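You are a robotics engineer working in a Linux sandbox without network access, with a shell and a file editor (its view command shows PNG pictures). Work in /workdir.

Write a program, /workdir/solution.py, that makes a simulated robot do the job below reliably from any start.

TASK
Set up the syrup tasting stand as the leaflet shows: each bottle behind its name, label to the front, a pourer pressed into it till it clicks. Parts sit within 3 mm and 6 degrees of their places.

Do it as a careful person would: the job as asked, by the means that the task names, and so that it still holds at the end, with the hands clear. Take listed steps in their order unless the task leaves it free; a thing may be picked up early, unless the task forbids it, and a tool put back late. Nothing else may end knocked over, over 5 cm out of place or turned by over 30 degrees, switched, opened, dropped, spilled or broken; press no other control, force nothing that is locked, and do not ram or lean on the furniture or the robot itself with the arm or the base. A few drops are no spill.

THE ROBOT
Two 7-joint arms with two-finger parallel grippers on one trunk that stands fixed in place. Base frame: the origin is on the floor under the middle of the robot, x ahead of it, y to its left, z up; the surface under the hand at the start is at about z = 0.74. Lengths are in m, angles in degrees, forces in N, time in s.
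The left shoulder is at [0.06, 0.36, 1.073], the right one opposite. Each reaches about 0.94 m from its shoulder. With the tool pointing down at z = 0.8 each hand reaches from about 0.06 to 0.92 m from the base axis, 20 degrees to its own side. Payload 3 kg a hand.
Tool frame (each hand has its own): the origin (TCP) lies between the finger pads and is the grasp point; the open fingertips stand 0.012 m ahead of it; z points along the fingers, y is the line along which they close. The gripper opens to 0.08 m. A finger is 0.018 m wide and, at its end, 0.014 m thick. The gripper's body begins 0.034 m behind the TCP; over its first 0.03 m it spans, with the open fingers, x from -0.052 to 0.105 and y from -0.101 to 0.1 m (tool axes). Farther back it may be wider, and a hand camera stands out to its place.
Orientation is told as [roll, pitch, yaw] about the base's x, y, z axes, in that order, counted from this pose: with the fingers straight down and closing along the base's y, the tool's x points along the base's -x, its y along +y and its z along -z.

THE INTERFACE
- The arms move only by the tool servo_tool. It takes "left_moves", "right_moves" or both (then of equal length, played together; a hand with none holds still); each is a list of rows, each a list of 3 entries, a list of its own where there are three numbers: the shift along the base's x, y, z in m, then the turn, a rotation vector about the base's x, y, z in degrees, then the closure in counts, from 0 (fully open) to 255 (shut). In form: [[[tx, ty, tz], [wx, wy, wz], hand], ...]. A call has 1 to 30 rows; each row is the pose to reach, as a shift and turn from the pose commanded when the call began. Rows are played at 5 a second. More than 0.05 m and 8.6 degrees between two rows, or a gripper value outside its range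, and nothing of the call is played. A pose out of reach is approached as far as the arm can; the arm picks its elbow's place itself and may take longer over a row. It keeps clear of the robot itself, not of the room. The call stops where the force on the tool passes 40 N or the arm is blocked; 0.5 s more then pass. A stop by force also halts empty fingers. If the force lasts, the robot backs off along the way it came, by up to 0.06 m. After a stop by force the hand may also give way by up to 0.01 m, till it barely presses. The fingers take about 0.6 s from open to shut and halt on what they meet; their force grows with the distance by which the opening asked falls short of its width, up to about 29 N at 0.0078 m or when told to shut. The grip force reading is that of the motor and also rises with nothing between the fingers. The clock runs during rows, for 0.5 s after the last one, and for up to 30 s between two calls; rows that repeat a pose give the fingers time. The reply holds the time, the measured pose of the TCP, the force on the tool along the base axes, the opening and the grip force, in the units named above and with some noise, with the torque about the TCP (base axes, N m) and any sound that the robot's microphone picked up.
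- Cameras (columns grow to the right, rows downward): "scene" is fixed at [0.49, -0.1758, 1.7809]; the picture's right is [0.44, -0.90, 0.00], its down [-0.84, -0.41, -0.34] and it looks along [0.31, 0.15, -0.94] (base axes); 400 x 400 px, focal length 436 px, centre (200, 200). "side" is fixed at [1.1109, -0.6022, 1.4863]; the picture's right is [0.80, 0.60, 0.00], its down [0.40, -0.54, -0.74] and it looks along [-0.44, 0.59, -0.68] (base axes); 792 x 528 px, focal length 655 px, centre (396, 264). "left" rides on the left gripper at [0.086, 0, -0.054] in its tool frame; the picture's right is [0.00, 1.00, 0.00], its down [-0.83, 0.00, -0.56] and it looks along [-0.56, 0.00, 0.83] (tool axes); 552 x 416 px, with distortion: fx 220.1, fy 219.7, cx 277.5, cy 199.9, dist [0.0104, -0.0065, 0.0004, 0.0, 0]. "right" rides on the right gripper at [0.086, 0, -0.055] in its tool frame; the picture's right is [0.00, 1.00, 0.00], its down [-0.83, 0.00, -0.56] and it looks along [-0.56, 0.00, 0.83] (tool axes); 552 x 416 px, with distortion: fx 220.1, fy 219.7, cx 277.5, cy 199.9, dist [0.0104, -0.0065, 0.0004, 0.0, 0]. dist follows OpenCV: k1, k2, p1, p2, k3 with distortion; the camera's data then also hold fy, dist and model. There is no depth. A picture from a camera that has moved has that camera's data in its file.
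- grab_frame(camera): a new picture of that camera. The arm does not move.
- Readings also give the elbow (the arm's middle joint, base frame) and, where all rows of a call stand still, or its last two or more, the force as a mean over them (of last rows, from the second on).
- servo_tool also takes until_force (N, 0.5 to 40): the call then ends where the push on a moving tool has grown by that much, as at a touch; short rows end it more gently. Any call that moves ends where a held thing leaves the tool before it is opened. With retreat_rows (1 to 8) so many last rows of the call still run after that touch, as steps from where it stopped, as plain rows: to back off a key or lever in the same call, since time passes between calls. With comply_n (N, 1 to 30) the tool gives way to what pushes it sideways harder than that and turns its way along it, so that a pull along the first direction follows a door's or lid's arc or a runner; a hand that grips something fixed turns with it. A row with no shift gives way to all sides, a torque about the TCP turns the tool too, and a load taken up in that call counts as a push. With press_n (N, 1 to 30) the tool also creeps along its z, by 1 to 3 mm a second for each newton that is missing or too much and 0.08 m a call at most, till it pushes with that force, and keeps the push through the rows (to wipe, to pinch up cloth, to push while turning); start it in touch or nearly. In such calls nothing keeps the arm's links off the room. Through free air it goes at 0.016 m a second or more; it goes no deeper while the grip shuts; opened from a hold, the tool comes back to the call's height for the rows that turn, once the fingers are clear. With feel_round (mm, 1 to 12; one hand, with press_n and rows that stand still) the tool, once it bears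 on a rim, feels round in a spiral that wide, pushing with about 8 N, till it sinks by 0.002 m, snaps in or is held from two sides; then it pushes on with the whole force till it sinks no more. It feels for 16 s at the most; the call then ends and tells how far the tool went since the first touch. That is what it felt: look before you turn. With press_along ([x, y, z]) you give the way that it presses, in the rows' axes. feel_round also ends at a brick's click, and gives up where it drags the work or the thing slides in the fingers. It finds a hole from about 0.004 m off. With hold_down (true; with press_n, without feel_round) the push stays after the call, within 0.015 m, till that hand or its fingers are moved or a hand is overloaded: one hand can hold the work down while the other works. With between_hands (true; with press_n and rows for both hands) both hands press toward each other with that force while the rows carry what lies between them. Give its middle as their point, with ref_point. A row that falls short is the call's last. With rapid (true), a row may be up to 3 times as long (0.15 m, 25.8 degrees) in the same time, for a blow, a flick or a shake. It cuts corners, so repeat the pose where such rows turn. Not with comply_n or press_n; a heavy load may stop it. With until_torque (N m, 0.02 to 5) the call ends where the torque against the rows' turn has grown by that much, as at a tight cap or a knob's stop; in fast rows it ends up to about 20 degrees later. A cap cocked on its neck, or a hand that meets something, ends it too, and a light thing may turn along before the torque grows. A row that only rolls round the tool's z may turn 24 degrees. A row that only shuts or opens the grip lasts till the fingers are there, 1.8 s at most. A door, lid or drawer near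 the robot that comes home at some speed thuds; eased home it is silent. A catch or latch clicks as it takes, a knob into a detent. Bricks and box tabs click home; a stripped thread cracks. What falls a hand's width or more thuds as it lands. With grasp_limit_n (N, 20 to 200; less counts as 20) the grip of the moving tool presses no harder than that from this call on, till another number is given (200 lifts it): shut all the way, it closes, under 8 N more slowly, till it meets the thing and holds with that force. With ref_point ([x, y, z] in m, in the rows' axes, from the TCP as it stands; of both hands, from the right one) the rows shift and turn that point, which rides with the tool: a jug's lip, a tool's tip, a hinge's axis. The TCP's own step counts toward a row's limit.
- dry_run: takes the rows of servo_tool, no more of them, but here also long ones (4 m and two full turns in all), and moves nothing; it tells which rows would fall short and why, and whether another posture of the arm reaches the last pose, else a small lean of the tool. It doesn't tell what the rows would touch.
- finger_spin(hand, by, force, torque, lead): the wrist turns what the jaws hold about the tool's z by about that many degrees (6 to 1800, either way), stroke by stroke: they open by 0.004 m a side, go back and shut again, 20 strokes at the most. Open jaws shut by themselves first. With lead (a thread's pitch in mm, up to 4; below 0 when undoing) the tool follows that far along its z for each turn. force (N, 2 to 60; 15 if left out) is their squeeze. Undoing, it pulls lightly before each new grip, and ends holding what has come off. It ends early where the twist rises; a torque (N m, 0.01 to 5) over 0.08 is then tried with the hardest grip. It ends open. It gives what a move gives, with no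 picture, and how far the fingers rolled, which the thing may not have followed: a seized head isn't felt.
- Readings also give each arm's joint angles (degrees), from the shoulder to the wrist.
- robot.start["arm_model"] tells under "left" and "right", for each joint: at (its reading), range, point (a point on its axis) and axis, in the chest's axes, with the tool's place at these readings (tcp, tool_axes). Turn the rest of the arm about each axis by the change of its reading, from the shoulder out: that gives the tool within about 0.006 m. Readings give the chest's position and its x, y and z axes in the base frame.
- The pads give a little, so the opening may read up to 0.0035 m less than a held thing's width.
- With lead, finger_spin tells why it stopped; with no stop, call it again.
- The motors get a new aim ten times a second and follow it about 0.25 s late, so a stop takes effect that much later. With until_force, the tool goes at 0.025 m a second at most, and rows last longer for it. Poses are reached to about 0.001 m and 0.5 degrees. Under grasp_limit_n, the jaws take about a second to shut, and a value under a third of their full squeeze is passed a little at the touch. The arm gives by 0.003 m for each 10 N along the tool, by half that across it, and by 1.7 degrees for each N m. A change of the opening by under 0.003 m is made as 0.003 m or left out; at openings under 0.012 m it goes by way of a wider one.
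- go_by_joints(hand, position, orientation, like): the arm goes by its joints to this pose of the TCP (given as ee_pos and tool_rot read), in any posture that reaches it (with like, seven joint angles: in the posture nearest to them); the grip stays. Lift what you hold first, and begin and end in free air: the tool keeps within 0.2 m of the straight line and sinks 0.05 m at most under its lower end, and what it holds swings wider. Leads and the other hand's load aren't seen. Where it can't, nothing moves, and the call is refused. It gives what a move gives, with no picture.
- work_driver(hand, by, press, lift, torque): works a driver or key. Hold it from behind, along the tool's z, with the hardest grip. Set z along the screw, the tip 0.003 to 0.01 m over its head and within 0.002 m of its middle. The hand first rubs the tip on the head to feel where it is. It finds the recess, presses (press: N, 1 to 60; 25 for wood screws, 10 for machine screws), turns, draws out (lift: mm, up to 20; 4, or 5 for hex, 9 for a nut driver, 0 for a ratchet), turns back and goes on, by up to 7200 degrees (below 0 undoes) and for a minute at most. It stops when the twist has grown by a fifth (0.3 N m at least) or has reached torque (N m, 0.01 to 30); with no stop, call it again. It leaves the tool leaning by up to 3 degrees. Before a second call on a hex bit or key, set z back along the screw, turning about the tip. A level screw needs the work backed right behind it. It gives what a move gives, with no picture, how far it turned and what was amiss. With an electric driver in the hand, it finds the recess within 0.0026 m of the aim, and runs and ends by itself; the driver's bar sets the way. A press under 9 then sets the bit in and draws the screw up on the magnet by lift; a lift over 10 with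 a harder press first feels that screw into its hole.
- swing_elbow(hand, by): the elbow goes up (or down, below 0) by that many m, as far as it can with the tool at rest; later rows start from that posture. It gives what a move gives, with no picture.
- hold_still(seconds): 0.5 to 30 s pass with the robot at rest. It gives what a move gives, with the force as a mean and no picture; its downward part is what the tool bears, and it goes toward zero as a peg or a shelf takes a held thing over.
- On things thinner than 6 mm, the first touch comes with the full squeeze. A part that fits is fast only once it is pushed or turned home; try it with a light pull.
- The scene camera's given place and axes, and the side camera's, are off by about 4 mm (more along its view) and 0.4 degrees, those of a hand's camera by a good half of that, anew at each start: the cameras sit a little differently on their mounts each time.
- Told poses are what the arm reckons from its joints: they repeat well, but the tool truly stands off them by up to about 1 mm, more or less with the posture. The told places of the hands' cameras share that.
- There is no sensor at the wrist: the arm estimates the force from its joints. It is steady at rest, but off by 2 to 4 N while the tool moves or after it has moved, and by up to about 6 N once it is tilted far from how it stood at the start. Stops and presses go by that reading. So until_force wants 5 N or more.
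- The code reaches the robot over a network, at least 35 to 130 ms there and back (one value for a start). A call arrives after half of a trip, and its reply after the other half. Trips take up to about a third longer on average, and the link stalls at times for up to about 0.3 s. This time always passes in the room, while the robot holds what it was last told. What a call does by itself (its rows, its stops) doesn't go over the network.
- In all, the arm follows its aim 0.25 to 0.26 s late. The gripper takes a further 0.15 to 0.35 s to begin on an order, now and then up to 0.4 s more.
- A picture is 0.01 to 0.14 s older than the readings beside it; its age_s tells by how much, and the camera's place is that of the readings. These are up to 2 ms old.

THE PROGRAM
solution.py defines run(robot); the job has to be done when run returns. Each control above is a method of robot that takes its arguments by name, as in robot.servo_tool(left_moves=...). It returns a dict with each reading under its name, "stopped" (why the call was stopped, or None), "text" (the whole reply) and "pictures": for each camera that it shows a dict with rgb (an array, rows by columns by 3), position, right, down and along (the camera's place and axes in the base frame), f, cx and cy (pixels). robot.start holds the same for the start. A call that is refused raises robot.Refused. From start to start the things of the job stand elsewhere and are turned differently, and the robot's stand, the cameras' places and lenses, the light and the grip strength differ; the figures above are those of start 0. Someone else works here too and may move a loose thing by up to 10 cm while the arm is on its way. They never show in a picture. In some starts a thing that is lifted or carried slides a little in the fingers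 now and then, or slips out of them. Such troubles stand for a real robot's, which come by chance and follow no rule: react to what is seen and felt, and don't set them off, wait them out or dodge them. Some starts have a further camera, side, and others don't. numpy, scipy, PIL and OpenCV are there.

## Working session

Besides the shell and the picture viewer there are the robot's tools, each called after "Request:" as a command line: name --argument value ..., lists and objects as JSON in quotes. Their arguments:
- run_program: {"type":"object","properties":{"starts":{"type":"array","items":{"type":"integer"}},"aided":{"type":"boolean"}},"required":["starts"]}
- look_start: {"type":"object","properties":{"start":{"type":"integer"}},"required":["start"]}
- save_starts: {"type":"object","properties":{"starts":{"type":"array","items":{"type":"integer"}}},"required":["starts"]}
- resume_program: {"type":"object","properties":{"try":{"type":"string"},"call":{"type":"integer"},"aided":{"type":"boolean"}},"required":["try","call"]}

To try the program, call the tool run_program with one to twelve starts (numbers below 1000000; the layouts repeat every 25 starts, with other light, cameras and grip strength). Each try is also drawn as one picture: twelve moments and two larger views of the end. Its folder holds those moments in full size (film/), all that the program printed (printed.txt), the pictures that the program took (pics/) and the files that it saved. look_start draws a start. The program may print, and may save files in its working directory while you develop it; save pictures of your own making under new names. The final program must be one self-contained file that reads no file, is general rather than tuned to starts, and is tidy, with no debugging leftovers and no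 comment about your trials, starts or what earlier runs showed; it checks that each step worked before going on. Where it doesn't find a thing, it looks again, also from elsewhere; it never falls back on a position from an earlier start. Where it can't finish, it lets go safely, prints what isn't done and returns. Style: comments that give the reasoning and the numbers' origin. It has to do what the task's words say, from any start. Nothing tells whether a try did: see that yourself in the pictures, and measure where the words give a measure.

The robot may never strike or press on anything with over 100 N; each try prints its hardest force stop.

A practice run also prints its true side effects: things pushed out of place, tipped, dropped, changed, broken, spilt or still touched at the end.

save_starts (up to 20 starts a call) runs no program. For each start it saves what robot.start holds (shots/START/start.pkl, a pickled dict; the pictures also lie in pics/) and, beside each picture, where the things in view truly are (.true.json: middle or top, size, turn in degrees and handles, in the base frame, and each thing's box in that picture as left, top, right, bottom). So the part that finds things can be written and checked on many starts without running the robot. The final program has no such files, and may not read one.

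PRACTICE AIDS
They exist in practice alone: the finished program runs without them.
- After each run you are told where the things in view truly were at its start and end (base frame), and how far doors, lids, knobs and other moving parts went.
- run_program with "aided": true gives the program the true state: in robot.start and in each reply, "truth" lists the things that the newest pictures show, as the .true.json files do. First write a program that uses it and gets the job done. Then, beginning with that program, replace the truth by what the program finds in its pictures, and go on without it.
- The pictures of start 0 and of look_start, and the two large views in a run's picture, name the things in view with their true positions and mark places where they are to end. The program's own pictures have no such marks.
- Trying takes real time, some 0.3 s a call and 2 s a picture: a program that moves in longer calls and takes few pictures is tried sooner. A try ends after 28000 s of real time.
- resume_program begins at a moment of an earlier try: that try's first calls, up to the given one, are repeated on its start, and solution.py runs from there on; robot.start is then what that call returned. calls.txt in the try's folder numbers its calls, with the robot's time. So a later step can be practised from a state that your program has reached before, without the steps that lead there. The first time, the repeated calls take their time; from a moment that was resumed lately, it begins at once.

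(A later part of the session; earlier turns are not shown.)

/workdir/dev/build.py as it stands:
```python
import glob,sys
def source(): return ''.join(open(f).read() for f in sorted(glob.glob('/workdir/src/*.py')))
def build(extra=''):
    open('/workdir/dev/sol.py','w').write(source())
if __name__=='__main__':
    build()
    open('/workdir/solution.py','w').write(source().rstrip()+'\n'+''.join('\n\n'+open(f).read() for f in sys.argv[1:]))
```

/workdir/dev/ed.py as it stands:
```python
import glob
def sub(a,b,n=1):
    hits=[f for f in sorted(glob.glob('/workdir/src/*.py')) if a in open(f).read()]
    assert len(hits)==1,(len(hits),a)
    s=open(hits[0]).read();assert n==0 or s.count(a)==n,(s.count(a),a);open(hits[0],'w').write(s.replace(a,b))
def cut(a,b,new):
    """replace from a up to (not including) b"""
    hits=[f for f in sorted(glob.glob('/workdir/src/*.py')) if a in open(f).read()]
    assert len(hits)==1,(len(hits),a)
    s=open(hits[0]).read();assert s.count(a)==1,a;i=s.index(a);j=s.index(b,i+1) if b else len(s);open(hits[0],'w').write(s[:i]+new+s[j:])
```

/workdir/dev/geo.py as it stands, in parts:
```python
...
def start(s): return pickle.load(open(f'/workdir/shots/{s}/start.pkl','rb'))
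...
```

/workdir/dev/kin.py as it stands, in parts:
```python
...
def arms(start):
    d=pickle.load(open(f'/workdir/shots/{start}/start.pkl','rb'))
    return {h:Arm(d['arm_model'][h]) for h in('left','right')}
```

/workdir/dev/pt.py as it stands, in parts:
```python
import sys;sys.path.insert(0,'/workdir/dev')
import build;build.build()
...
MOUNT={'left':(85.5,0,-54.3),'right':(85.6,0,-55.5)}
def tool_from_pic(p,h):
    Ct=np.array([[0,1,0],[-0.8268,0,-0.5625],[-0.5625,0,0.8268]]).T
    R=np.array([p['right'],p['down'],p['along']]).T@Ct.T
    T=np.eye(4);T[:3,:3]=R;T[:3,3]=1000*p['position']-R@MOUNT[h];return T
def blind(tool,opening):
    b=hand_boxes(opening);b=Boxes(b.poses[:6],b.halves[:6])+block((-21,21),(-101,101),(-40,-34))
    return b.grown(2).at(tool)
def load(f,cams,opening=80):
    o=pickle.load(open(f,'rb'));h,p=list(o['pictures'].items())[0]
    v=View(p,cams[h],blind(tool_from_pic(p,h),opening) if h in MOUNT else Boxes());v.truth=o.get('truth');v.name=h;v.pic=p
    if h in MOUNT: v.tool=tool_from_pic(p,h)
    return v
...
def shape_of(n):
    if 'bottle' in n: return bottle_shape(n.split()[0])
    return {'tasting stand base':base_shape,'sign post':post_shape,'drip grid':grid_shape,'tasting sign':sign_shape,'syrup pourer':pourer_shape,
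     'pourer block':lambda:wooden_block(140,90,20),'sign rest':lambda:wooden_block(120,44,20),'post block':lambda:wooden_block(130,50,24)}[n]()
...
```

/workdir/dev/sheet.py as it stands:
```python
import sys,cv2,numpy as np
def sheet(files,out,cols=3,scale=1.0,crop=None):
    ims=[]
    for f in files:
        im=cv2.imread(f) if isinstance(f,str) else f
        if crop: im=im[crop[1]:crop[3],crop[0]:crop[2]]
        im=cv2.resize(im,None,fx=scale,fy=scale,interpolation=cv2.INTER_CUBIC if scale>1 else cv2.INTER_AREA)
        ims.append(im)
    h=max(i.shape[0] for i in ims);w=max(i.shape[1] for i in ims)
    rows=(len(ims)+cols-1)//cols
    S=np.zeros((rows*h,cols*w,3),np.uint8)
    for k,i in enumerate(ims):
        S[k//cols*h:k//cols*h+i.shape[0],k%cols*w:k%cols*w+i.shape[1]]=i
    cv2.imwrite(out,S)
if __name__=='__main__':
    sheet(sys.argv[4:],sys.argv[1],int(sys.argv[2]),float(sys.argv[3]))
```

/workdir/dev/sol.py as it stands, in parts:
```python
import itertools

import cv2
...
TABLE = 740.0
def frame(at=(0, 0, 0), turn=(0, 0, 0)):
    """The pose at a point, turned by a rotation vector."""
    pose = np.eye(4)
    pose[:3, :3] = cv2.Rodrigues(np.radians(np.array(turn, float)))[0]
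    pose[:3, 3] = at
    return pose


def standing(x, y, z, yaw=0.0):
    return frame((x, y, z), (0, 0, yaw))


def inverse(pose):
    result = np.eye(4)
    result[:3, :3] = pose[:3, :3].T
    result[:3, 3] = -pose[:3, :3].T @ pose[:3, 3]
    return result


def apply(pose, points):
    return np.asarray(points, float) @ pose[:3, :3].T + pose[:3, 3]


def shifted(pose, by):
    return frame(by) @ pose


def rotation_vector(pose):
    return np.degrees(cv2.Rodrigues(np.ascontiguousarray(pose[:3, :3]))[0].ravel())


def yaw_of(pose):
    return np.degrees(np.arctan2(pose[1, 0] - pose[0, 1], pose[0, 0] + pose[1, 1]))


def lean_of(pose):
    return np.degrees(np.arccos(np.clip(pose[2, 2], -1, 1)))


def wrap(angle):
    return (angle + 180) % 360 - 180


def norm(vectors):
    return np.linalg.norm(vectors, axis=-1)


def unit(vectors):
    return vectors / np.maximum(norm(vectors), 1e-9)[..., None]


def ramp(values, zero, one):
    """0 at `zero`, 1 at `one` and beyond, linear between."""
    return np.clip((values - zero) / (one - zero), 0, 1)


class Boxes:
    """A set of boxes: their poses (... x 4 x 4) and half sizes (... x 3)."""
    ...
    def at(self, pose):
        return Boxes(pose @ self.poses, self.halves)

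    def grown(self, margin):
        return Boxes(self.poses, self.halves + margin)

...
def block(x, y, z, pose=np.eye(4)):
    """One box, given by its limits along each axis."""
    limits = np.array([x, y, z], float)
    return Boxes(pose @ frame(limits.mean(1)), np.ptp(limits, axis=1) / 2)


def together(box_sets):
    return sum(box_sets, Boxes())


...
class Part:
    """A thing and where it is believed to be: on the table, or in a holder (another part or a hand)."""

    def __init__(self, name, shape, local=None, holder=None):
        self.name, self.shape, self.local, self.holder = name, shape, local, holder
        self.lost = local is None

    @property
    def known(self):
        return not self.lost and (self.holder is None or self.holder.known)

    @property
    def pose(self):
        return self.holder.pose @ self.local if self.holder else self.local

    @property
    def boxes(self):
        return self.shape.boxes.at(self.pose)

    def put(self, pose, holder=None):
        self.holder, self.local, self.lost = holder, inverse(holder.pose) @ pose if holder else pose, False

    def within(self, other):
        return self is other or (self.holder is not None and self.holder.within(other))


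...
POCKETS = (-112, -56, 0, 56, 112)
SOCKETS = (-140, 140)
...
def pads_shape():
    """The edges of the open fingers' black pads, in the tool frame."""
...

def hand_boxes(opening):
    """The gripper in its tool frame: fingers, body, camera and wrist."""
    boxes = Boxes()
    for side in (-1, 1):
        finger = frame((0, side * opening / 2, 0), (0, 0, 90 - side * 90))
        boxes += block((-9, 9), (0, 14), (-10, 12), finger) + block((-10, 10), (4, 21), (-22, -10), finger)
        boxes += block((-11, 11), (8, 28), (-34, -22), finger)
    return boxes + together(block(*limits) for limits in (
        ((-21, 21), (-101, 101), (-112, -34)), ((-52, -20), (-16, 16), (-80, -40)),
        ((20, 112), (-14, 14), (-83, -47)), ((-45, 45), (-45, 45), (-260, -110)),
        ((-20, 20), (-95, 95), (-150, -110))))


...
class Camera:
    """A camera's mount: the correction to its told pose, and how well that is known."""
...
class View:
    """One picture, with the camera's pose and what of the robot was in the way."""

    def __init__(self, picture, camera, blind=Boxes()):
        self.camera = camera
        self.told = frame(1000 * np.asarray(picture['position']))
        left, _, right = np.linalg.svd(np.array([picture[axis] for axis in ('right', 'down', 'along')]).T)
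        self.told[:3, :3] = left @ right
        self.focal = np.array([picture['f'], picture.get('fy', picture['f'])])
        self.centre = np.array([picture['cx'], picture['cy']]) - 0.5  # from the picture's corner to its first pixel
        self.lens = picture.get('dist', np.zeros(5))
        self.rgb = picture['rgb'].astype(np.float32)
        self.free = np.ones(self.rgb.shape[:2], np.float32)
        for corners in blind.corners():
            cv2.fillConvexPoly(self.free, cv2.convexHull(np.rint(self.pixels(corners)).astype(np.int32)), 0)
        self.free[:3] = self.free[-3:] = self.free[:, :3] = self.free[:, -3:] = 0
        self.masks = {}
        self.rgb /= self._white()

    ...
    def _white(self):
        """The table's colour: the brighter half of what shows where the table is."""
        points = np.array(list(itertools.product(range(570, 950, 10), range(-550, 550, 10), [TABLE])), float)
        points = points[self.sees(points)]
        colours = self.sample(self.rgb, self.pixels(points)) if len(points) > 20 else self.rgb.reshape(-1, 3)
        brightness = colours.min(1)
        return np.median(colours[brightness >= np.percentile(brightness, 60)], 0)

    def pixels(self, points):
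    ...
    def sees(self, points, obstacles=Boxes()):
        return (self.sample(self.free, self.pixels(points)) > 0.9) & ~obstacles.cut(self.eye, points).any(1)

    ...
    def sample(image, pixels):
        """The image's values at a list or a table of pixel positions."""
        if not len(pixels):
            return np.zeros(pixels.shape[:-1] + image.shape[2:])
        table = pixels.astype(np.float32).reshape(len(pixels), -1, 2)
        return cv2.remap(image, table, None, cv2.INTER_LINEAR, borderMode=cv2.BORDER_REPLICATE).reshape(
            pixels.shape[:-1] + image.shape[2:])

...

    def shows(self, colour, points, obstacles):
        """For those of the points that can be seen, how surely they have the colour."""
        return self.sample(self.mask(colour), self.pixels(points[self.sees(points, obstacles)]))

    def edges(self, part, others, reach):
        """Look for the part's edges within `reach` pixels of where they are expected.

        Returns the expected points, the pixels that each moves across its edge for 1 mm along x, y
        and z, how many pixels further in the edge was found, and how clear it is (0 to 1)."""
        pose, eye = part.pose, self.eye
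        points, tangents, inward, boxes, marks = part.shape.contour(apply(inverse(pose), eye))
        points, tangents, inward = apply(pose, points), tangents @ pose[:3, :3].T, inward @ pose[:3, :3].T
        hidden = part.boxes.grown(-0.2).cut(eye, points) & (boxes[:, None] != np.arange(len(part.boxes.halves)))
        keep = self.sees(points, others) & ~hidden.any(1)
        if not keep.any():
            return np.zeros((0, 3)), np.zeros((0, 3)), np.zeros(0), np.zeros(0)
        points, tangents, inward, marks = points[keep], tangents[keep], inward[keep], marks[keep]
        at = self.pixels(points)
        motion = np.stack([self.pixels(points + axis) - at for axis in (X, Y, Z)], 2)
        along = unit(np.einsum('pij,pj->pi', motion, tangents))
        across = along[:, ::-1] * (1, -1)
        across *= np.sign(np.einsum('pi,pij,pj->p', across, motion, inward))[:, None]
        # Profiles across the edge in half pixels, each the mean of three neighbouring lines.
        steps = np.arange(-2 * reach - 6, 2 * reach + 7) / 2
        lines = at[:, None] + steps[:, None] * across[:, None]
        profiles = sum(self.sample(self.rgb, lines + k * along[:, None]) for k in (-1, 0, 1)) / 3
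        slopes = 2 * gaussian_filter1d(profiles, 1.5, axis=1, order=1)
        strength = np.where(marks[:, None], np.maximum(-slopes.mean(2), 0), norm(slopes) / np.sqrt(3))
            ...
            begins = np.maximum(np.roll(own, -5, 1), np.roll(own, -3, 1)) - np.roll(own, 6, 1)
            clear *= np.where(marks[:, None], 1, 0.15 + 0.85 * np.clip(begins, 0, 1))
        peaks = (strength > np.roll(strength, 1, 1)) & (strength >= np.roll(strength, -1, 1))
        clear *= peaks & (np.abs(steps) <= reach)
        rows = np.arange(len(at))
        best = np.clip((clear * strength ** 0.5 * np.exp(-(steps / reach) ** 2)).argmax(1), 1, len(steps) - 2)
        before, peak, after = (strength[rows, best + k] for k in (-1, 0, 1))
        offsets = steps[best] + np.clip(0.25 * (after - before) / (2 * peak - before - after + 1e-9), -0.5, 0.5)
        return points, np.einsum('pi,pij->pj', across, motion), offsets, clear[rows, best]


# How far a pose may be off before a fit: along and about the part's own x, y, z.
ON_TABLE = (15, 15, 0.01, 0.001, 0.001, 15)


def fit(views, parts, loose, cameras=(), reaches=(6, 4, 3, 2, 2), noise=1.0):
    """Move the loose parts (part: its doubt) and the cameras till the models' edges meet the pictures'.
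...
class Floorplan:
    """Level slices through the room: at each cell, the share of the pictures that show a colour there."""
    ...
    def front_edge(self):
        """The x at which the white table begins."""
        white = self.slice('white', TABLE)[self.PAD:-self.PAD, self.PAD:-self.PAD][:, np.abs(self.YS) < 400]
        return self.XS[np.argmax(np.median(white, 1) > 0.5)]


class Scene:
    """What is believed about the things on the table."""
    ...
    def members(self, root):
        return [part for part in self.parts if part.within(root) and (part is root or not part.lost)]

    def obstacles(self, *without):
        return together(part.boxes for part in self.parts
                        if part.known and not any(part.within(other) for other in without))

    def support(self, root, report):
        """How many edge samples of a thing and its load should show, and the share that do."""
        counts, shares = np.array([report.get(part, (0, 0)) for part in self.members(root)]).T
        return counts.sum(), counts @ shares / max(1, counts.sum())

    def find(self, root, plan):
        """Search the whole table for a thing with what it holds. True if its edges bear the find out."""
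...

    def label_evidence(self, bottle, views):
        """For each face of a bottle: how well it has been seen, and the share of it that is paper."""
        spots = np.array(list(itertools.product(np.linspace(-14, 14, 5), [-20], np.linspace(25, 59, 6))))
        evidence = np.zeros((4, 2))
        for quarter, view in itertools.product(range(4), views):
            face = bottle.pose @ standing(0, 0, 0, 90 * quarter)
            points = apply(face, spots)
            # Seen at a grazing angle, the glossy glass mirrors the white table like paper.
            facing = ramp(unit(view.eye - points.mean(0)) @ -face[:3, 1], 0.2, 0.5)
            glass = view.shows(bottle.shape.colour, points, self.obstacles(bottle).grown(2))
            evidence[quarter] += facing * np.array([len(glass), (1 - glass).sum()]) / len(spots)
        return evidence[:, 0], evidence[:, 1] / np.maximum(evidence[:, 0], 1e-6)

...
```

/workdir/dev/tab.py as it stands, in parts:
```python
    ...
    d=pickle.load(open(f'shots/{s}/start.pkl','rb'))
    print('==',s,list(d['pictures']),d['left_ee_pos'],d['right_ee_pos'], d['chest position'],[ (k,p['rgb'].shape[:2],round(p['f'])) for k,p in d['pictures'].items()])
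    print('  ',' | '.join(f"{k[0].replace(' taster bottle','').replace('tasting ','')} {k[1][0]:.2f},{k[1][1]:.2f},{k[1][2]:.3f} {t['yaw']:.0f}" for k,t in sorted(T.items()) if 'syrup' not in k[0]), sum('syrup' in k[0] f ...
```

```bash
cd /workdir; python3 - <<'E'
import sys;sys.path.insert(0,'dev')
from ed import *
cut("    def label_evidence",None,'''    def watch(self, view):
        """Refit all that shows in a new picture, and mark as lost what is no longer where it was."""
        before = {part: part.local for part in self.parts if part.known and part.holder is None}
        before.pop(self.leaflet, None)
        report = fit([view], self.parts, dict.fromkeys(before, NUDGED))
        for root, pose in before.items():
            count, share = self.support(root, report)
            root.debug = (count, share)
            if count < 40 or share < 0.45:
                root.local, root.lost = pose, count >= 40 and share < 0.25

    def label_votes(self, bottle, views):
        """For each face of a bottle, votes for (+) or against (-) the label: an emblem between paler paper."""
        spots = [(x + dx, -20, z) for x in (-12, 0, 12) for dx in (-1.5, 1.5) for z in (37, 40, 43)]
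        votes, others = np.zeros(4), self.obstacles(bottle).grown(2)
        for quarter, view in itertools.product(range(4), views):
            face = bottle.pose @ standing(0, 0, 0, 90 * quarter)
            points = apply(face, spots)
            sight = view.eye - points.mean(0)
            # A face seen from far, or at a grazing angle, is too blurred to have a full vote.
            weight = ramp(unit(sight) @ -face[:3, 1], 0.2, 0.4) * ramp(norm(sight), 800, 450)
            if weight and view.sees(points, others).all():
                left, middle, right = view.sample(view.rgb, view.pixels(points)).min(1).reshape(3, -1).mean(1) + 0.05
                votes[quarter] += weight * np.clip((np.log(min(left, right) / middle) - 0.18) / 0.12, -1, 1)
        return votes

    def read_label(self, bottle, views):
        """Turn the bottle's frame so that its front is the likeliest face; returns the lead in votes."""
        votes = self.label_votes(bottle, views)
        bottle.local = bottle.local @ standing(0, 0, 0, 90 * votes.argmax())
        return np.diff(np.sort(votes))[-1]

''')
sub("ON_TABLE = (15, 15, 0.01, 0.001, 0.001, 15)\n","""ON_TABLE = (15, 15, 0.01, 0.001, 0.001, 15)
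NUDGED = (3, 3, 0.01, 0.001, 0.001, 3)
""")
sub('''        self.lost = local is None
''','''        self.lost, self.seat = local is None, None
''')
sub('''    def put(self, pose, holder=None):
        self.holder, self.local, self.lost = holder, inverse(holder.pose) @ pose if holder else pose, False
''','''    def put(self, pose, holder=None, seat=None):
        self.local = inverse(holder.pose) @ pose if holder else pose
        self.holder, self.seat, self.lost = holder, seat, False
''')
sub('''        return Boxes(pose @ self.poses, self.halves)
''','''        """The boxes carried to a pose, or to each of several."""
        poses = np.reshape(pose, (-1, 1, 4, 4))
        return Boxes(poses @ self.poses, np.tile(self.halves, (len(poses), 1)))
''')
sub('''    return sum(box_sets, Boxes())
''','''    box_sets = [Boxes(), *box_sets]
    return Boxes(np.concatenate([s.poses for s in box_sets]), np.concatenate([s.halves for s in box_sets]))
''')
cut("def hand_boxes(",None,'''def finger_boxes(opening):
    """Both fingers in the tool frame; they slant outward toward the gripper's body."""
    finger = together(block(*limits) for limits in (
        ((-9, 9), (0, 14), (-10, 12)), ((-10, 10), (4, 21), (-22, -10)), ((-11, 11), (8, 28), (-34, -22))))
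    return finger.at([standing(0, opening / 2, 0), standing(0, -opening / 2, 0, 180)])


# The rest of the hand: body, a housing on one side, the camera on the other, the wrist and its knob.
HAND = together(block(*limits) for limits in (
    ((-21, 21), (-101, 101), (-112, -34)), ((-52, -20), (-16, 16), (-80, -40)), ((20, 112), (-14, 14), (-83, -47)),
    ((-45, 45), (-45, 45), (-260, -110)), ((-20, 20), (-95, 95), (-150, -110))))
BODY_EDGE = block((-21, 21), (-101, 101), (-42, -34))  # as much of the body as its own camera sees
TABLE_TOP = block((400, 1400), (-700, 700), (TABLE - 50, TABLE))

''')
E
cat > src/50_hand.py <<'E'

# ---------------------------------------------------------------- the arms

TOOL_DOWN = np.diag([-1.0, 1.0, -1.0, 1.0])
# The hand cameras' places and axes in the tool frame, as the robot tells them.
MOUNTS = {'left': (85.5, 0, -54.3), 'right': (85.6, 0, -55.5)}
MOUNT_AXES = np.array([[0, -0.8268, -0.5625, 0], [1, 0, 0, 0], [0, -0.5625, 0.8268, 0], [0, 0, 0, 1]])
WIDE = 80.0
TOUCH = 7.0  # N; the force reading wanders by up to 4 N on the move


class Setback(Exception):
    """Something did not go as planned; looking again may put it right."""


def tool_pose(at, yaw=0.0, pitch=0.0, roll=0.0):
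    """Fingers down, then leaning about the line of closing (pitch) or across it (roll), then turned."""
    return standing(*at, yaw) @ frame(turn=(roll, pitch, 0)) @ TOOL_DOWN


class Hand(Part):
    """One arm with its gripper and camera. What it carries is held by `jaws`, which take up any slide."""

    def __init__(self, robot, name):
        super().__init__(name, None)
        self.robot, self.side = robot, 1 if name == 'left' else -1
        self.shoulder = 1000 * np.add(robot.start['arm_model'][name]['point'][0], robot.start['chest position'])
        self.camera, self.mount = Camera(3.0, 0.25), frame(MOUNTS[name]) @ MOUNT_AXES
        self.jaws, self.load = Part('jaws', None, np.eye(4), self), None
        self.park = tool_pose((450, 520 * self.side, 1050))
        self._read(robot.start)
        self.aim, self.asked = self.pose, self.opening

    def _read(self, reply):
        roll, pitch, yaw = reply[f'{self.name}_tool_rot']
        self.put(standing(*1000 * np.array(reply[f'{self.name}_ee_pos']), yaw)
                 @ frame(turn=pitch * Y) @ frame(turn=roll * X) @ TOOL_DOWN)
        self.opening, self.push = 1000 * reply[f'{self.name}_grip_width'], reply[f'{self.name}_force'][2]
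        self.heard = [line for line in reply['text'].splitlines() if line.startswith('heard')]

    def _wrists(self, poses):
        """Where the wrist lies (207 behind the TCP, 88 toward the shoulder), and the last joint's angle."""
        to_shoulder = np.einsum('pi,pij->pj', self.shoulder - poses[:, :3, 3], poses[:, :3, :3])
        local = 88 * unit(to_shoulder * (1, 1, 0)) - 207 * Z
        twist = self.side * np.degrees(np.arctan2(to_shoulder[:, 1], to_shoulder[:, 0]))
        return poses[:, :3, 3] + np.einsum('pij,pj->pi', poses[:, :3, :3], local), wrap(twist + 45) - 45

    def strain(self, poses):
        """0 for an easy pose, toward 1 near the arm's limits, infinite beyond them.

        Shoulder to wrist is 719 at most. The last joint spans -209 to 119, less what the elbow's swing takes."""
        wrists, twist = self._wrists(np.reshape(poses, (-1, 4, 4)))
        stretch, turn = (norm(wrists - self.shoulder) - 685) / 25, (np.abs(twist + 45) - 130) / 17
        strain = np.maximum(np.maximum(stretch, turn), 0)
        return np.where(strain > 1, np.inf, strain)

    def body(self, poses, opening):
        """The boxes of fingers, hand and forearm at each of the poses."""
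        poses = np.reshape(poses, (-1, 4, 4))
        wrists = self._wrists(poses)[0]
        forearms = np.tile(np.eye(4), (len(poses), 1, 1))
        forearms[:, :3, 0] = unit((self.shoulder - wrists) * (1, 1, 0))
        forearms[:, :3, 1], forearms[:, :3, 3] = np.cross(Z, forearms[:, :3, 0]), wrists
        return (finger_boxes(opening) + HAND).at(poses) + block((-60, 200), (-60, 60), (-60, 60)).at(forearms)

    def coordinates(self, pose):
        """A pose as x, y, z, yaw, pitch and roll, with the yaw unwound to suit the last joint."""
        upright = pose @ TOOL_DOWN
        up = upright[2, :3]
        lean = unit(np.cross(up, Z)) * lean_of(upright)
        offset = pose[:3, 3] - self.shoulder
        middle = np.degrees(np.arctan2(offset[1], offset[0])) - 45 * self.side
        yaw = middle + wrap(yaw_of(upright @ frame(turn=-lean)) - middle)
        return np.array([*pose[:3, 3], yaw, lean[1], lean[0]])

    @staticmethod
    def between(start, end, step, turn, ease=False):
        """Poses from one set of coordinates to another, at most a step and a turn apart."""
        count = int(np.ceil(max(norm(end[:3] - start[:3]) / step, np.abs(end[3:] - start[3:]).sum() / turn, 1)))
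        # Half steps at both ends spare the load a jerk.
        shares = np.r_[(np.arange(count) + 0.5) / count, 1] if ease else (np.arange(count) + 1) / count
        return [tool_pose(at[:3], *at[3:]) for at in start + shares[:, None] * (end - start)]

    def play(self, poses, **options):
        """Pass through the poses, five a second. False if the arm was stopped or fell short."""
        closure = int(np.clip(round(255 * (1 - self.asked / WIDE)), 0, 255))
        for first in range(0, len(poses), 22):
            chunk = poses[first:first + 22]
            rows = [[((pose - self.aim)[:3, 3] / 1000).tolist(), rotation_vector(pose @ inverse(self.aim)).tolist(),
                     closure] for pose in chunk]
            reply = self.robot.servo_tool(**{f'{self.name}_moves': rows}, **options)
            self._read(reply)
            # A press holds the tool back by 3 mm for each 10 N; more than that is a shortfall.
            behind = norm((self.pose - chunk[-1])[:3, 3]) > 3 + 0.4 * abs(self.push)
            self.aim = self.pose if reply['stopped'] or behind else chunk[-1]
            if self.load and self.opening < 1.5:
                self.load.put(self.load.pose)
                self.load.lost, dropped, self.load = True, self.load, None
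                raise Setback(f'the {dropped.name} slipped out of the fingers')
            if reply['stopped'] or behind:
                return False
        return True

    def go(self, pose, step=40.0, turn=7.5, **options):
        """Go straight to a pose and settle there."""
        poses = self.between(self.coordinates(self.aim), self.coordinates(pose), step, turn, ease=True)
        return self.play(poses + poses[-1:], **options)

    def grip(self, opening):
        self.asked = opening
        self.play([self.aim])

    def look(self):
        """A picture from the hand's camera, which also tells the tool's pose at that moment."""
        picture = self.robot.grab_frame(camera=self.name)['pictures'][self.name]
        view = View(picture, self.camera)
        self.aim = self.local = view.told @ inverse(self.mount)
        view.hide((finger_boxes(self.opening) + BODY_EDGE).grown(1.5).at(self.pose))
        return view

E
cat > src/60_plan.py <<'E'

# ---------------------------------------------------------------- planning


class Grasp:
    """A way to hold a part: the tool's pose in the part's frame, the opening before and after, and a cost."""

    def __init__(self, at, yaw, pitch, opening, width, cost, tip=np.eye(4)):
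        self.hold = tool_pose(at, yaw, pitch)
        self.tip = tip  # how the closing fingers tip the part over first
        self.opening, self.width, self.cost = opening, width, cost + (abs(pitch) / 20) ** 1.5


def dip(pitch):
    """How much lower than before a fingertip's corner comes when the tool leans."""
    return 9 * abs(np.sin(np.radians(pitch))) + 12 * (np.cos(np.radians(pitch)) - 1)


def grasps_for(name):
    """Leaning the tool about the line of closing adds reach and leaves the part upright."""
    square, slight, steep = range(0, 360, 90), (-20, -10, 0, 10, 20), (-30, -20, -10, 0, 10, 20, 30)
    product = itertools.product
    if name.endswith('bottle'):
        # The flat sides give a stiff hold. The neck suits any yaw, but lets the bottle swing.
        return ([Grasp((0, 0, 69), yaw, pitch, 52, 38.5, 0) for yaw, pitch in product(square, slight)]
                + [Grasp((0, 0, 95), yaw, pitch, 34, 20.8, 1.5) for yaw, pitch in product(range(0, 360, 30), slight)])
    if name == 'pourer':
        # By the spout, the fingertips stand on the collar and press it home.
        return ([Grasp((0, 0, 41.5 + dip(pitch)), yaw, pitch, 16, 6, 0) for yaw, pitch in product((90, 270), slight)]
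                + [Grasp((0, 0, 30), yaw, 0, 33, 20.5, 2.5) for yaw in range(0, 360, 30)])
    if name == 'post':
        return [Grasp((0, 0, z), yaw, pitch, 32, 17.5, (z - 152) / 50)
                for z, yaw, pitch in product((152, 163), square, steep)]
    if name == 'drip grid':
        return [Grasp((x, 0, 20 + dip(pitch)), yaw, pitch, 44, 29.4, (x / 45) ** 2)
                for x, yaw, pitch in product((-60, -30, 0, 30, 60), (0, 180), slight)]
    if name == 'sign':
        # For more reach the sign is leant toward the robot, rest and all, about the rest's front edge.
        return [Grasp((x, 0, 42), yaw, 0, 30 + 1.5 * lean, 3.5, (lean / 15) ** 1.5 + (x / 40) ** 2,
                      frame((0, -22, -5), (lean, 0, 0)) @ frame((0, 22, 5)))
                for x, yaw, lean in product((-40, 0, 40), (0, 180), (0, 6, 12, 17, 22))]
    # The base is slid by a rib between two pockets, an end wall, or the wall behind a pocket.
    holds = ([((x, 6, 28), 0, 27, 15) for x in (-84, -28, 28, 84)] + [((x, 6, 28), 0, 40, 27.4) for x in (-146, 146)]
             + [((x, 47, 28), 90, 54, 41.5) for x in POCKETS])
    return [Grasp(np.add(at, dip(pitch) * Z), 90 - across + yaw, pitch, opening, width, (at[0] / 110) ** 2)
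            for (at, across, opening, width), yaw, pitch in product(holds, (0, 180), slight)]


class Seat:
    """A place for one of some parts, `depth` down in its holder; `turns` are the yaws at which it is right."""

    def __init__(self, name, parts, holder, local, depth, turns=(0,)):
        self.name, self.parts, self.holder, self.local, self.depth, self.turns = name, parts, holder, local, depth, turns

    def pose(self, turn=0):
        return (self.holder.pose if self.holder else np.eye(4)) @ self.local @ standing(0, 0, 0, turn)

    @property
    def part(self):
        return next((part for part in self.parts if part.seat is self), None)


Move = collections.namedtuple('Move', 'cost hand part grasp seat turn')
HOVER = 22.0  # clearance above a part before taking it, and of a carried part above its seat


class Planner:
    """Chooses grasps and ways that the arms can reach and that touch nothing."""

    def __init__(self, scene, hands):
        self.scene, self.hands = scene, hands
        self.grasps = {part.name: grasps_for(part.name) for part in (
            scene.base, scene.grid, *scene.bottles, scene.pourers[0], scene.posts[0], scene.sign)}
        self.random = np.random.default_rng(0)
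        base = scene.base
        # The leaflet's steps, in their order.
        self.steps = [
            [Seat('the drip grid in its trough', [scene.grid], base, standing(0, -43.5, 21), 5, (0, 180))],
            [Seat(f'the {bottle.name} in its pocket', [bottle], base, standing(x, 6, 13), 13)
             for bottle, x in zip(scene.bottles, POCKETS)],
            [Seat(f'a pourer in the {bottle.name}', scene.pourers, bottle, standing(0, 0, 83.5), 14.5)
             for bottle in scene.bottles],
            [Seat(f'the {side} post in its socket', scene.posts, base, standing(x, 50, 6), 20, (0, 180))
             for side, x in zip(('left', 'right'), SOCKETS)],
            [Seat('the sign in the posts', [scene.sign], base, standing(0, 50, 153), 28, (0, 180))]]

    def open_seats(self):
        """The empty seats of the first step that has any."""
        return next((seats for step in self.steps if (seats := [seat for seat in step if not seat.part])), [])

    @staticmethod
    def rise(part, grasp):
        """How far the tool rises from a grasp till its fingertips are well above the part."""
        top = part.shape.boxes.corners()[..., 2].max()
        return top - grasp.hold[2, 3] + 12 + HOVER

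    def pick_poses(self, part, grasp):
        """The tool at the grasp, and backed off from it along the part's axis."""
        tipped = part.pose @ grasp.tip
        return tipped @ grasp.hold, tipped @ frame(self.rise(part, grasp) * Z) @ grasp.hold

    def clearance(self, hand, opening, low, high, obstacles):
        poses = [low + share * (high - low) for share in (0, 0.25, 0.5, 1)]
        return hand.body(poses, opening).gap(obstacles, 8.0)

    def best_move(self, part, seat):
        """The cheapest way to bring a part to a seat, or None."""
        options = []
        grasps = self.grasps[part.name]
        holds, tips = np.array([grasp.hold for grasp in grasps]), np.array([grasp.tip for grasp in grasps])
        raised = frame((seat.depth + HOVER) * Z)
        for hand, turn in itertools.product(self.hands, seat.turns):
            strain = np.max([hand.strain(up @ place @ holds)
                             for place in (part.pose @ tips, seat.pose(turn)) for up in (np.eye(4), raised)], 0)
            options += [Move(grasp.cost + 1.5 * strain[k] + turn / 600, hand, part, grasp, seat, turn)
                        for k, grasp in enumerate(grasps) if np.isfinite(strain[k])]
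        best, others = None, self.scene.obstacles(part) + TABLE_TOP
        for move in sorted(options, key=lambda move: move.cost):
            if best and move.cost >= best.cost:
                break
            hand, grasp, target = move.hand, move.grasp, seat.pose(move.turn)
            ends = ((*self.pick_poses(part, grasp), part.boxes),
                    (target @ grasp.hold, raised @ target @ grasp.hold, part.shape.boxes.at(target)))
            # The part itself, and the surface that it stands in, may come nearer than other things.
            near = together([seat.holder.boxes] if seat.holder else [])
            rest = self.scene.obstacles(part, exactly=seat.holder) + TABLE_TOP
            gap = min(min(self.clearance(hand, grasp.opening, low, high, rest),
                          8.0 if self.clearance(hand, grasp.opening, low, high, own + near) > 0.5 else 0)
                      for low, high, own in ends)
            cost = move.cost + 1.5 * ramp(gap, 6, 2)
            if gap >= 2 and (not best or cost < best.cost):
                best = move._replace(cost=cost)
        return best

    def next_move(self, seats):
        """An easy move for one of the seats, or else the least hard. Far seats first: they need most room."""
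        best = None
        for seat in sorted(seats, key=lambda seat: -seat.pose()[0, 3]):
            for part in (part for part in seat.parts if not part.seat):
                move = self.best_move(part, seat)
                if move and move.cost < 1.2:
                    return move
                if move and (not best or move.cost < best.cost):
                    best = move
        return best

    def rehearse(self, base_pose, limit=np.inf):
        """The cost of the rest of the job with the base at a pose; a seat out of reach counts the more the sooner."""
        saved = [(part, part.local, part.holder, part.seat) for part in self.scene.parts]
        self.scene.base.local, cost = base_pose, 0.0
        while cost < limit and (seats := self.open_seats()):
            move = self.next_move(seats)
            if move:
                part, seat, cost = move.part, move.seat, cost + move.cost
            else:
                part, seat = next(part for part in seats[0].parts if not part.seat), seats[0]
                cost += 100 if cost == 0 else 30
            part.put(seat.pose(), seat.holder, seat)
        for part, part.local, part.holder, part.seat in saved:
            pass
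        return cost

    def base_move(self, front_edge):
        """A slide of the base that makes the rest of the job easier: hand, grasp and way, or None."""
        base = self.scene.base
        here = base.pose
        # For a first ranking, each seat should lie within upright reach of the arm next to its parts.
        seats = [seat for step in self.steps for seat in step if not seat.part]
        spots = np.array([[*(inverse(here) @ seat.pose())[:3, 3], 1] for seat in seats])
        shoulders = np.array([min((hand.shoulder for hand in self.hands),
                                  key=lambda at: norm(at - seat.parts[0].pose[:3, 3])) for seat in seats])
        places = np.array(list(itertools.product(
            np.arange(front_edge + 80, 880, 15), range(-280, 281, 20), np.arange(-135, 136, 15) + yaw_of(here))))
        poses = np.array([standing(x, y, TABLE, yaw) for x, y, yaw in places])
        effort = 1 + norm(places[:, :2] - here[:2, 3]) / 300 + np.abs(places[:, 2] - yaw_of(here)) / 90
        beyond = norm(((poses @ spots.T).transpose(0, 2, 1)[..., :3] - shoulders)[..., :2]) - 775
        others, limit, rated = self.scene.obstacles(base), self.rehearse(here), []
        for k in np.argsort(effort + np.maximum(beyond, 0).sum(1) / 20):
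            boxes = base.shape.boxes.at(poses[k])
            if boxes.corners()[..., 0].min() < front_edge + 8 or boxes.gap(others) < 15:
                continue
            best = min([limit] + [cost + 3 for cost, _ in rated])
            rated.append((effort[k] + self.rehearse(poses[k], best), k))
            if len(rated) >= (30 if best < 15 else 150):
                break
        for cost, k in sorted(rated)[:12]:
            if cost < limit and (slide := self.slide(poses[k], front_edge)):
                return slide
        return None

    def slide(self, goal, front_edge):
        """The hand, grasp and way by which the base can be slid to the goal, or None."""
        base, options = self.scene.base, []
        load = together(part.boxes for part in self.scene.members(base) if part is not base)
        # Beyond this fence the base would hang too far over the table's edge.
        others = self.scene.obstacles(base) + block((0, front_edge - 40), (-700, 700), (TABLE, TABLE + 5))
        for hand, grasp in itertools.product(self.hands, self.grasps[base.name]):
            low, high = self.pick_poses(base, grasp)
            cost = grasp.cost + 1.5 * hand.strain([low, high, goal @ grasp.hold]).max()
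            if np.isfinite(cost) and self.clearance(hand, grasp.opening, low, high, others + load) >= 3:
                options.append((cost, hand, grasp))
        for _, hand, grasp in sorted(options, key=lambda option: option[0])[:4]:
            carried = base.shape.boxes.at(inverse(grasp.hold))
            way = self.route(hand, base.pose @ grasp.hold, goal @ grasp.hold, carried, others, 12.0, level=True)
            if way:
                return hand, grasp, way
        return None

    def route(self, hand, start, goal, carried, obstacles, margin, level=False):
        """The shortest of many tried ways that keeps the margin, as tool poses; None if none does."""
        opening = 20.0 if len(carried.halves) else WIDE

        def room(poses):
            return (hand.body(poses, opening) + carried.at(poses)).gap(obstacles, margin)

        a, b = hand.coordinates(start), hand.coordinates(goal)
        at_ends = room([start]), room([goal])
        if at_ends[1] < 2:
            return None
        ways = [[a, b]]
        if not level:
            for top in max(a[2], b[2]) + np.arange(0, 260, 20):
                ways.append([a, np.r_[a[:2], top, a[3:]], np.r_[b[:2], top, b[3:]], b])
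        for count in (1, 2) * 150:
            vias = a + np.sort(self.random.uniform(-0.2, 1.2, (count, 6)).clip(0, 1), 0) * (b - a)
            vias[:, :2] += self.random.normal(0, 45, (count, 2))
            vias[:, 3] += self.random.normal(0, 15, count)
            vias[:, 2] += 0 if level else self.random.uniform(0, 200)
            ways.append([a, *vias, b])
        strain = max(1, hand.strain(start)[0])

        def length(way):
            legs = np.diff(way, axis=0)
            return norm(legs[:, :3]).sum() + np.abs(legs[:, 3]).sum() + 30 * len(way)

        for way in sorted(ways, key=length):
            poses = np.array([pose for leg in itertools.pairwise(way) for pose in hand.between(*leg, 12, 5)])
            # Next to its ends a way cannot be asked to have more room than they have.
            away = [norm(poses[:, :3, 3] - end[:3, 3]) for end in (start, goal)]
            near = np.minimum(*away) < 40
            if (hand.strain(poses[away[0] > 30]) <= strain).all() and all(
                    room(poses[pick]) >= least - 0.5
                    for pick, least in ((~near, margin), (near, min(at_ends))) if pick.any()):
                return [tool_pose(at[:3], *at[3:]) for at in way[1:]]
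        return None

    def vantages(self, points, normal, hands, earlier=()):
        """Hands and tool poses from which the points would show well, facing `normal`, the best first."""
        middle, obstacles, rated = np.mean(points, 0), self.scene.obstacles() + TABLE_TOP, []
        for hand, yaw, pitch, height, slant in itertools.product(
                hands, range(0, 360, 20), (0, 20), (140, 190, 250, 320), (15, 28, 40)):
            eye = middle + apply(standing(0, 0, height, yaw), -height * np.tan(np.radians(slant + pitch)) * X)
            pose = tool_pose((0, 0, 0), yaw, -pitch)
            pose[:3, 3] = eye - apply(pose, hand.mount[:3, 3])
            if not hand.strain(pose)[0] < 0.7:
                continue
            x, y, z = apply(inverse(pose @ hand.mount), points).T
            # The part of the picture that the fingers leave free.
            shown = (np.abs(x) < 1.1 * z) & (y < 0.22 * z) & (y > -0.8 * z) & ~obstacles.cut(eye, points).any(1)
            novelty = min([ramp(norm(eye - other), 0, 200) for other in earlier], default=1)
            score = shown.mean() ** 2 * novelty * min(unit(eye - middle) @ normal, 0.65) / (norm(eye - middle) + 200)
            rated.append((score, hand, pose))
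        for score, hand, pose in sorted(rated, key=lambda entry: -entry[0]):
            if score > 0 and hand.body(pose, WIDE).gap(obstacles) >= 20:
                yield hand, pose

E
cat > src/70_job.py <<'E'

# ---------------------------------------------------------------- the job

# Doubts for fits, in mm and degrees: a part that sits in a seat, and one in the fingers (tool axes).
SEATED = (2, 2, 2, 1.5, 1.5, 3)
FIRM = (0.4, 0.15, 0.7, 0.15, 0.4, 0.3)
SLID = (4, 0.3, 8, 0.3, 6, 1.5)


class Job:
    def __init__(self, robot):
        self.scene = Scene()
        self.hands = [Hand(robot, 'left'), Hand(robot, 'right')]
        self.planner = Planner(self.scene, self.hands)
        self.front_edge = None

    # ---- getting about

    def travel(self, hand, goal):
        """Bring a hand to a pose by a free way, the other hand standing aside."""
        for other in self.hands:
            if other is not hand and goal is not hand.park and norm((other.pose - other.park)[:3, 3]) > 10:
                self.travel(other, other.park)
        carried = hand.load.boxes.at(inverse(hand.pose)) if hand.load else Boxes()
        obstacles = self.scene.obstacles(hand) + TABLE_TOP
        for margin in (20.0, 8.0):
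            way = self.planner.route(hand, hand.aim, goal, carried, obstacles, margin)
            if way:
                break
        else:
            raise Setback(f'the {hand.name} hand has no free way')
        for pose in way:
            if not hand.go(pose):
                raise Setback(f'the {hand.name} hand was stopped on its way')

    def look_at(self, points, normal, earlier=()):
        """A picture of some points, from a place unlike those of the earlier pictures."""
        hands = [hand for hand in self.hands if hand.load] or self.hands
        for hand, pose in itertools.islice(
                self.planner.vantages(points, normal, hands, [view.eye for view in earlier]), 5):
            try:
                self.travel(hand, pose)
            except Setback:
                continue
            if not hand.load:
                hand.grip(WIDE)
            return hand.look()
        raise Setback('there is no place to look from')

    # ---- finding things

    def sweep(self, hand):
        """Five pictures from well above the tallest part. The turns let the camera's mount be solved for."""
        views = []
        hand.asked = WIDE
        for x, y, z, yaw in ((660, 480, 1000, -75), (620, 300, 1020, 0), (660, 30, 1000, 75),
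                             (660, 30, 1000, -15), (660, 30, 1000, -105)):
            self.travel(hand, tool_pose((x, y * hand.side, z), yaw * hand.side))
            views.append(hand.look())
        return views

    def calibrate(self, hand, view):
        """The pads stand at known places in their own camera's picture, which ties the camera to the TCP."""
        pads = Part('pads', pads_shape(), view.told @ inverse(hand.mount))
        fit([view.unhidden()], [pads], {pads: (0.1, 0.1, 0.1, 0.05, 0.05, 0.05)}, [hand.camera], (4, 3, 2, 2))

    def survey(self):
        scene, cameras = self.scene, [hand.camera for hand in self.hands]
        sweeps = [self.sweep(hand) for hand in self.hands]
        views = sweeps[0] + sweeps[1]
        if not scene.find(scene.base, Floorplan(views)):
            raise Setback('the base is nowhere to be seen')
        # The base alone brings the cameras to within a millimetre, near enough to find the pads' edges.
        fit(views, scene.parts, {scene.base: ON_TABLE}, cameras, (8, 6, 4, 3, 2), noise=10)
        for hand, sweep in zip(self.hands, sweeps):
            for view in sweep[1:4]:
                self.calibrate(hand, view)
        plan = Floorplan(views)
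        for part in scene.parts:
            if part.holder is None:
                scene.find(part, plan)
        found = {part: NUDGED for part in scene.parts if part.holder is None and part.known}
        fit(views, scene.parts, found, cameras, (2, 2), noise=5)
        self.front_edge = plan.front_edge()
        self.find_lost(views)

    def find_lost(self, views=()):
        """Find again whatever is missing: from two new places near where it was, then in a full sweep."""
        scene, views = self.scene, list(views)
        for part in scene.parts:
            if not part.lost:
                continue
            if part.local is not None:
                around = part.pose[:3, 3] * (1, 1, 0) + [(x, y, TABLE + 100) for x in (-70, 70) for y in (-90, 90)]
                while len(views) < 2 or not any(view.sees(around).all() for view in views[-2:]) and len(views) < 6:
                    views.append(self.look_at(around, Z, views))
                    scene.watch(views[-1])
                if scene.find(part, Floorplan(views)):
                    continue
            views += [view for hand in self.hands if not hand.load for view in self.sweep(hand)]
            if not scene.find(part, Floorplan(views)):
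                raise Setback(f'the {part.name} is nowhere to be seen')
        for bottle in [bottle for bottle in scene.bottles if bottle in scene.unread]:
            self.find_label(bottle, views)

    def find_label(self, bottle, views):
        """Look at a bottle's sides till it is clear which has the label."""
        scene, extra = self.scene, []
        while scene.read_label(bottle, views + extra) < 0.9:
            if len(extra) == 4:
                raise Setback(f'the label of the {bottle.name} does not show')
            faces = [bottle.pose @ standing(0, 0, 0, 90 * quarter)
                     for quarter in np.argsort(-scene.label_votes(bottle, views + extra))[:2]]
            face = min(faces, key=lambda face: -face[0, 1]) if len(extra) % 2 == 0 else max(faces, key=lambda face: -face[0, 1])
            extra.append(self.look_at(apply(face, [(x, -22, 40) for x in (-14, 0, 14)]), -face[:3, 1], extra))
            scene.watch(extra[-1])
        scene.unread.discard(bottle)

    # ---- handling

    def take(self, hand, part, grasp):
        """Close the fingers on a part, after a last look from just above it."""
        scene = self.scene
        hand.asked = WIDE
        for _ in range(3):
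            self.travel(hand, self.planner.pick_poses(part, grasp)[1])
            view = hand.look()
            scene.watch(view)
            if any(other.lost for other in scene.parts):
                raise Setback('something has been moved')
            if part.holder:
                fit([view], scene.parts, {part: (0.7, 0.7, 0.3, 0.2, 0.2, 1.5)}, reaches=(3, 2, 2))
            low, high = self.planner.pick_poses(part, grasp)
            if norm((high - hand.pose)[:3, 3]) < 8:
                break
        hand.asked = grasp.opening
        hand.go(high)
        hand.grip(grasp.opening)
        if hand.go(low, step=5, until_force=TOUCH):
            hand.grip(0)
            if abs(hand.opening - grasp.width) < 2.5:
                hand.load, hand.jaws.local = part, np.eye(4)
                part.put(hand.pose @ inverse(grasp.hold), hand.jaws)
                return high
            hand.grip(grasp.opening)
        hand.go(high, step=10)
        raise Setback(f'the fingers did not get hold of the {part.name}')

    def release(self, hand, grasp, holder=None, seat=None):
        """Open the fingers and draw them straight up."""
        part, hand.load = hand.load, None
        part.put(part.pose, holder, seat)
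        hand.grip(grasp.opening)
        hand.go(shifted(hand.aim, self.planner.rise(part, grasp) * Z), step=12)

    def slide_base(self):
        """Slide the base to where the arms reach all of it, if that helps. True if it was moved."""
        base, slide = self.scene.base, self.planner.base_move(self.front_edge)
        if not slide:
            return False
        hand, grasp, way = slide
        self.take(hand, base, grasp)
        height = hand.aim[2, 3]
        all(hand.go(shifted(pose, (height - pose[2, 3]) * Z), step=5, turn=2.5, until_force=15) for pose in way)
        self.release(hand, grasp)
        base.put(standing(*base.pose[:2, 3], TABLE, yaw_of(base.pose)))
        self.inspect()
        return True

    def measure(self, hand, seat):
        """From above the seat, find both the seat and the carried part in one picture."""
        scene, view = self.scene, hand.look()
        before = hand.jaws.local
        count, share = fit([view], scene.parts, {hand.jaws: SLID}, reaches=(16, 10, 6, 4, 2, 2))[hand.load]
        foot = inverse(hand.jaws.pose) @ hand.load.pose
        self.debug = (count, share, hand.jaws.local)
        if share < 0.3 or norm(((hand.jaws.local - before) @ foot)[:3, 3]) < 1.5:
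            hand.jaws.local = before
            fit([view], scene.parts, {hand.jaws: FIRM}, reaches=(3, 2, 2))
        scene.watch(view)
        if seat.holder and seat.holder.holder and seat.holder.known:
            fit([view], scene.parts, {seat.holder: (0.5, 0.5, 0.2, 0.2, 0.2, 0.7)}, reaches=(3, 2, 2))

    def insert(self, hand, seat, turn):
        """Lower the carried part into a seat. A part that stands on the rim is lifted and tried beside it."""
        part = hand.load

        def tool(height, aside=(0, 0)):
            return shifted(seat.pose(turn) @ frame((*aside, 0)), height * Z) @ inverse(part.pose) @ hand.pose

        for aside in ((0, 0), (0, 0), (1.5, 0), (-1.5, 0), (0, 1.5), (0, -1.5)):
            for _ in range(4):
                self.travel(hand, tool(seat.depth + HOVER))
                self.measure(hand, seat)
                if any(other.lost for other in self.scene.parts):
                    self.find_lost()
                elif norm((tool(seat.depth + HOVER) - hand.pose)[:3, 3]) < 8:
                    break
            else:
                continue
            # Slowly past the rim: a stop takes effect a quarter of a second late.
            heights = [*np.arange(seat.depth + HOVER, seat.depth + 4, -4), *np.arange(seat.depth + 3, -2.6, -1.5)]
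            poses = [tool(height, aside) for height in heights]
            hand.go(poses[0])
            hand.play(poses[1:], until_force=TOUCH)
            above = (part.pose - seat.pose(turn))[2, 3]
            self.debug2 = above
            if above < (4.5 if part.name == 'pourer' else 2.2):
                return
            hand.go(shifted(hand.pose, (seat.depth + HOVER - above) * Z), step=8)
        raise Setback(f'the {part.name} does not go into its place')

    def press(self, hand):
        """Press a pourer down in small steps till it clicks; the robot would stop at 40 N."""
        heard = hand.heard
        while not heard and hand.push < 34 and hand.pose[2, 3] - hand.aim[2, 3] < 14:
            if not hand.play([shifted(hand.aim, -1.0 * Z)] * 2):
                return bool(hand.heard)
            heard = hand.heard
        return bool(heard)

    def fill(self, move):
        """Bring a part to its seat."""
        hand, part, seat = move.hand, move.part, move.seat
        high = self.take(hand, part, move.grasp)
        hand.go(high, step=8)
        self.insert(hand, seat, move.turn)
        if part.name == 'pourer' and not self.press(hand):
            print('no click')
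        hand.go(shifted(hand.pose, 0.3 * Z))  # take the weight off before letting go
        self.release(hand, move.grasp, seat.holder, seat)
        part.put(seat.pose(move.turn), seat.holder, seat)

    def inspect(self):
        """Look at the stand from two sides, and unseat in the mind whatever is not in its place."""
        scene, views = self.scene, []
        top = max(part.boxes.corners()[..., 2].max() for part in scene.members(scene.base)) - TABLE
        points = apply(scene.base.pose, list(itertools.product((-150, 0, 150), (-70, 40), (28, top + 4))))
        for _ in range(2):
            views.append(self.look_at(points, unit(Z - scene.base.pose[:3, 1]), views))
            scene.watch(views[-1])
        if not scene.base.known:
            return
        seated = [part for part in scene.parts if part.seat]
        report = fit(views, scene.parts, {scene.base: NUDGED, **dict.fromkeys(seated, SEATED)})
        self.debug3 = report

    def work(self):
        scene, planner = self.scene, self.planner
        self.survey()
        setbacks, step = 0, None
        while (seats := planner.open_seats()) and setbacks < 12:
            try:
                self.find_lost()
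                move = planner.next_move(seats)
                fresh, step = seats[0] not in (step or []), next(s for s in planner.steps if seats[0] in s)
                if (not move or fresh and (move.cost > 1.5 or move.part is not scene.grid)) and self.slide_base():
                    continue
                if not move:
                    raise Setback(f'there is no way to put {seats[0].name}')
                self.fill(move)
                if all(seat.part for seat in step):
                    self.inspect()
            except Setback as setback:
                print(f'Setback: {setback}.')
                setbacks += 1
                if any(hand.load for hand in self.hands):
                    break
        for hand in self.hands:
            self.travel(hand, hand.park)


def run(robot):
    job = Job(robot)
    job.work()
    missing = [seat.name for step in job.planner.steps for seat in step if not seat.part]
    print('Not done: ' + ', '.join(missing) + '.' if missing else 'The stand is set up.')
E
python3 - <<'E'
import sys;sys.path.insert(0,'/workdir/dev')
from ed import *
sub("import itertools\n","import collections\nimport copy\nimport itertools\n")
sub("def __init__(self, picture, camera, blind=Boxes()):","def __init__(self, picture, camera):")
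cut("        self.free = np.ones(","    @property\n    def pose(self):\n        return self.told",'''        self.free, self.masks = None, {}
        self.hide(Boxes())
        self.rgb /= self._white()

    def hide(self, boxes):
        """Leave out the picture's border, and the pixels that the boxes cover."""
        self.free = np.pad(np.ones(np.subtract(self.rgb.shape[:2], 6), np.float32), 3)
        for corners in boxes.corners():
            cv2.fillConvexPoly(self.free, cv2.convexHull(np.rint(self.pixels(corners)).astype(np.int32)), 0)

    def unhidden(self):
        view = copy.copy(self)
        view.hide(Boxes())
        return view

''')
cut("    def shows(self","    def edges(self","")
sub('''    def obstacles(self, *without):
        return together(part.boxes for part in self.parts
                        if part.known and not any(part.within(other) for other in without))''','''    def obstacles(self, *without, exactly=None):
        return together(part.boxes for part in self.parts
                        if part.known and part is not exactly and not any(part.within(other) for other in without))''')
s=open('/workdir/dev/pt.py').read()
s=s.replace("    b=hand_boxes(opening);b=Boxes(b.poses[:6],b.halves[:6])+block((-21,21),(-101,101),(-40,-34))\n    return b.grown(2).at(tool)","    return (finger_boxes(opening)+BODY_EDGE).grown(1.5).at(tool)")
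s=s.replace("v=View(p,cams[h],blind(tool_from_pic(p,h),opening) if h in MOUNT else Boxes());","v=View(p,cams[h]);v.hide(blind(tool_from_pic(p,h),opening) if h in MOUNT else Boxes());")
open('/workdir/dev/pt.py','w').write(s)
E
grep -n "def blind" -A2 dev/pt.py
```

```text
13:def blind(tool,opening):
14-    return (finger_boxes(opening)+BODY_EDGE).grown(1.5).at(tool)
15-def load(f,cams,opening=80):
```

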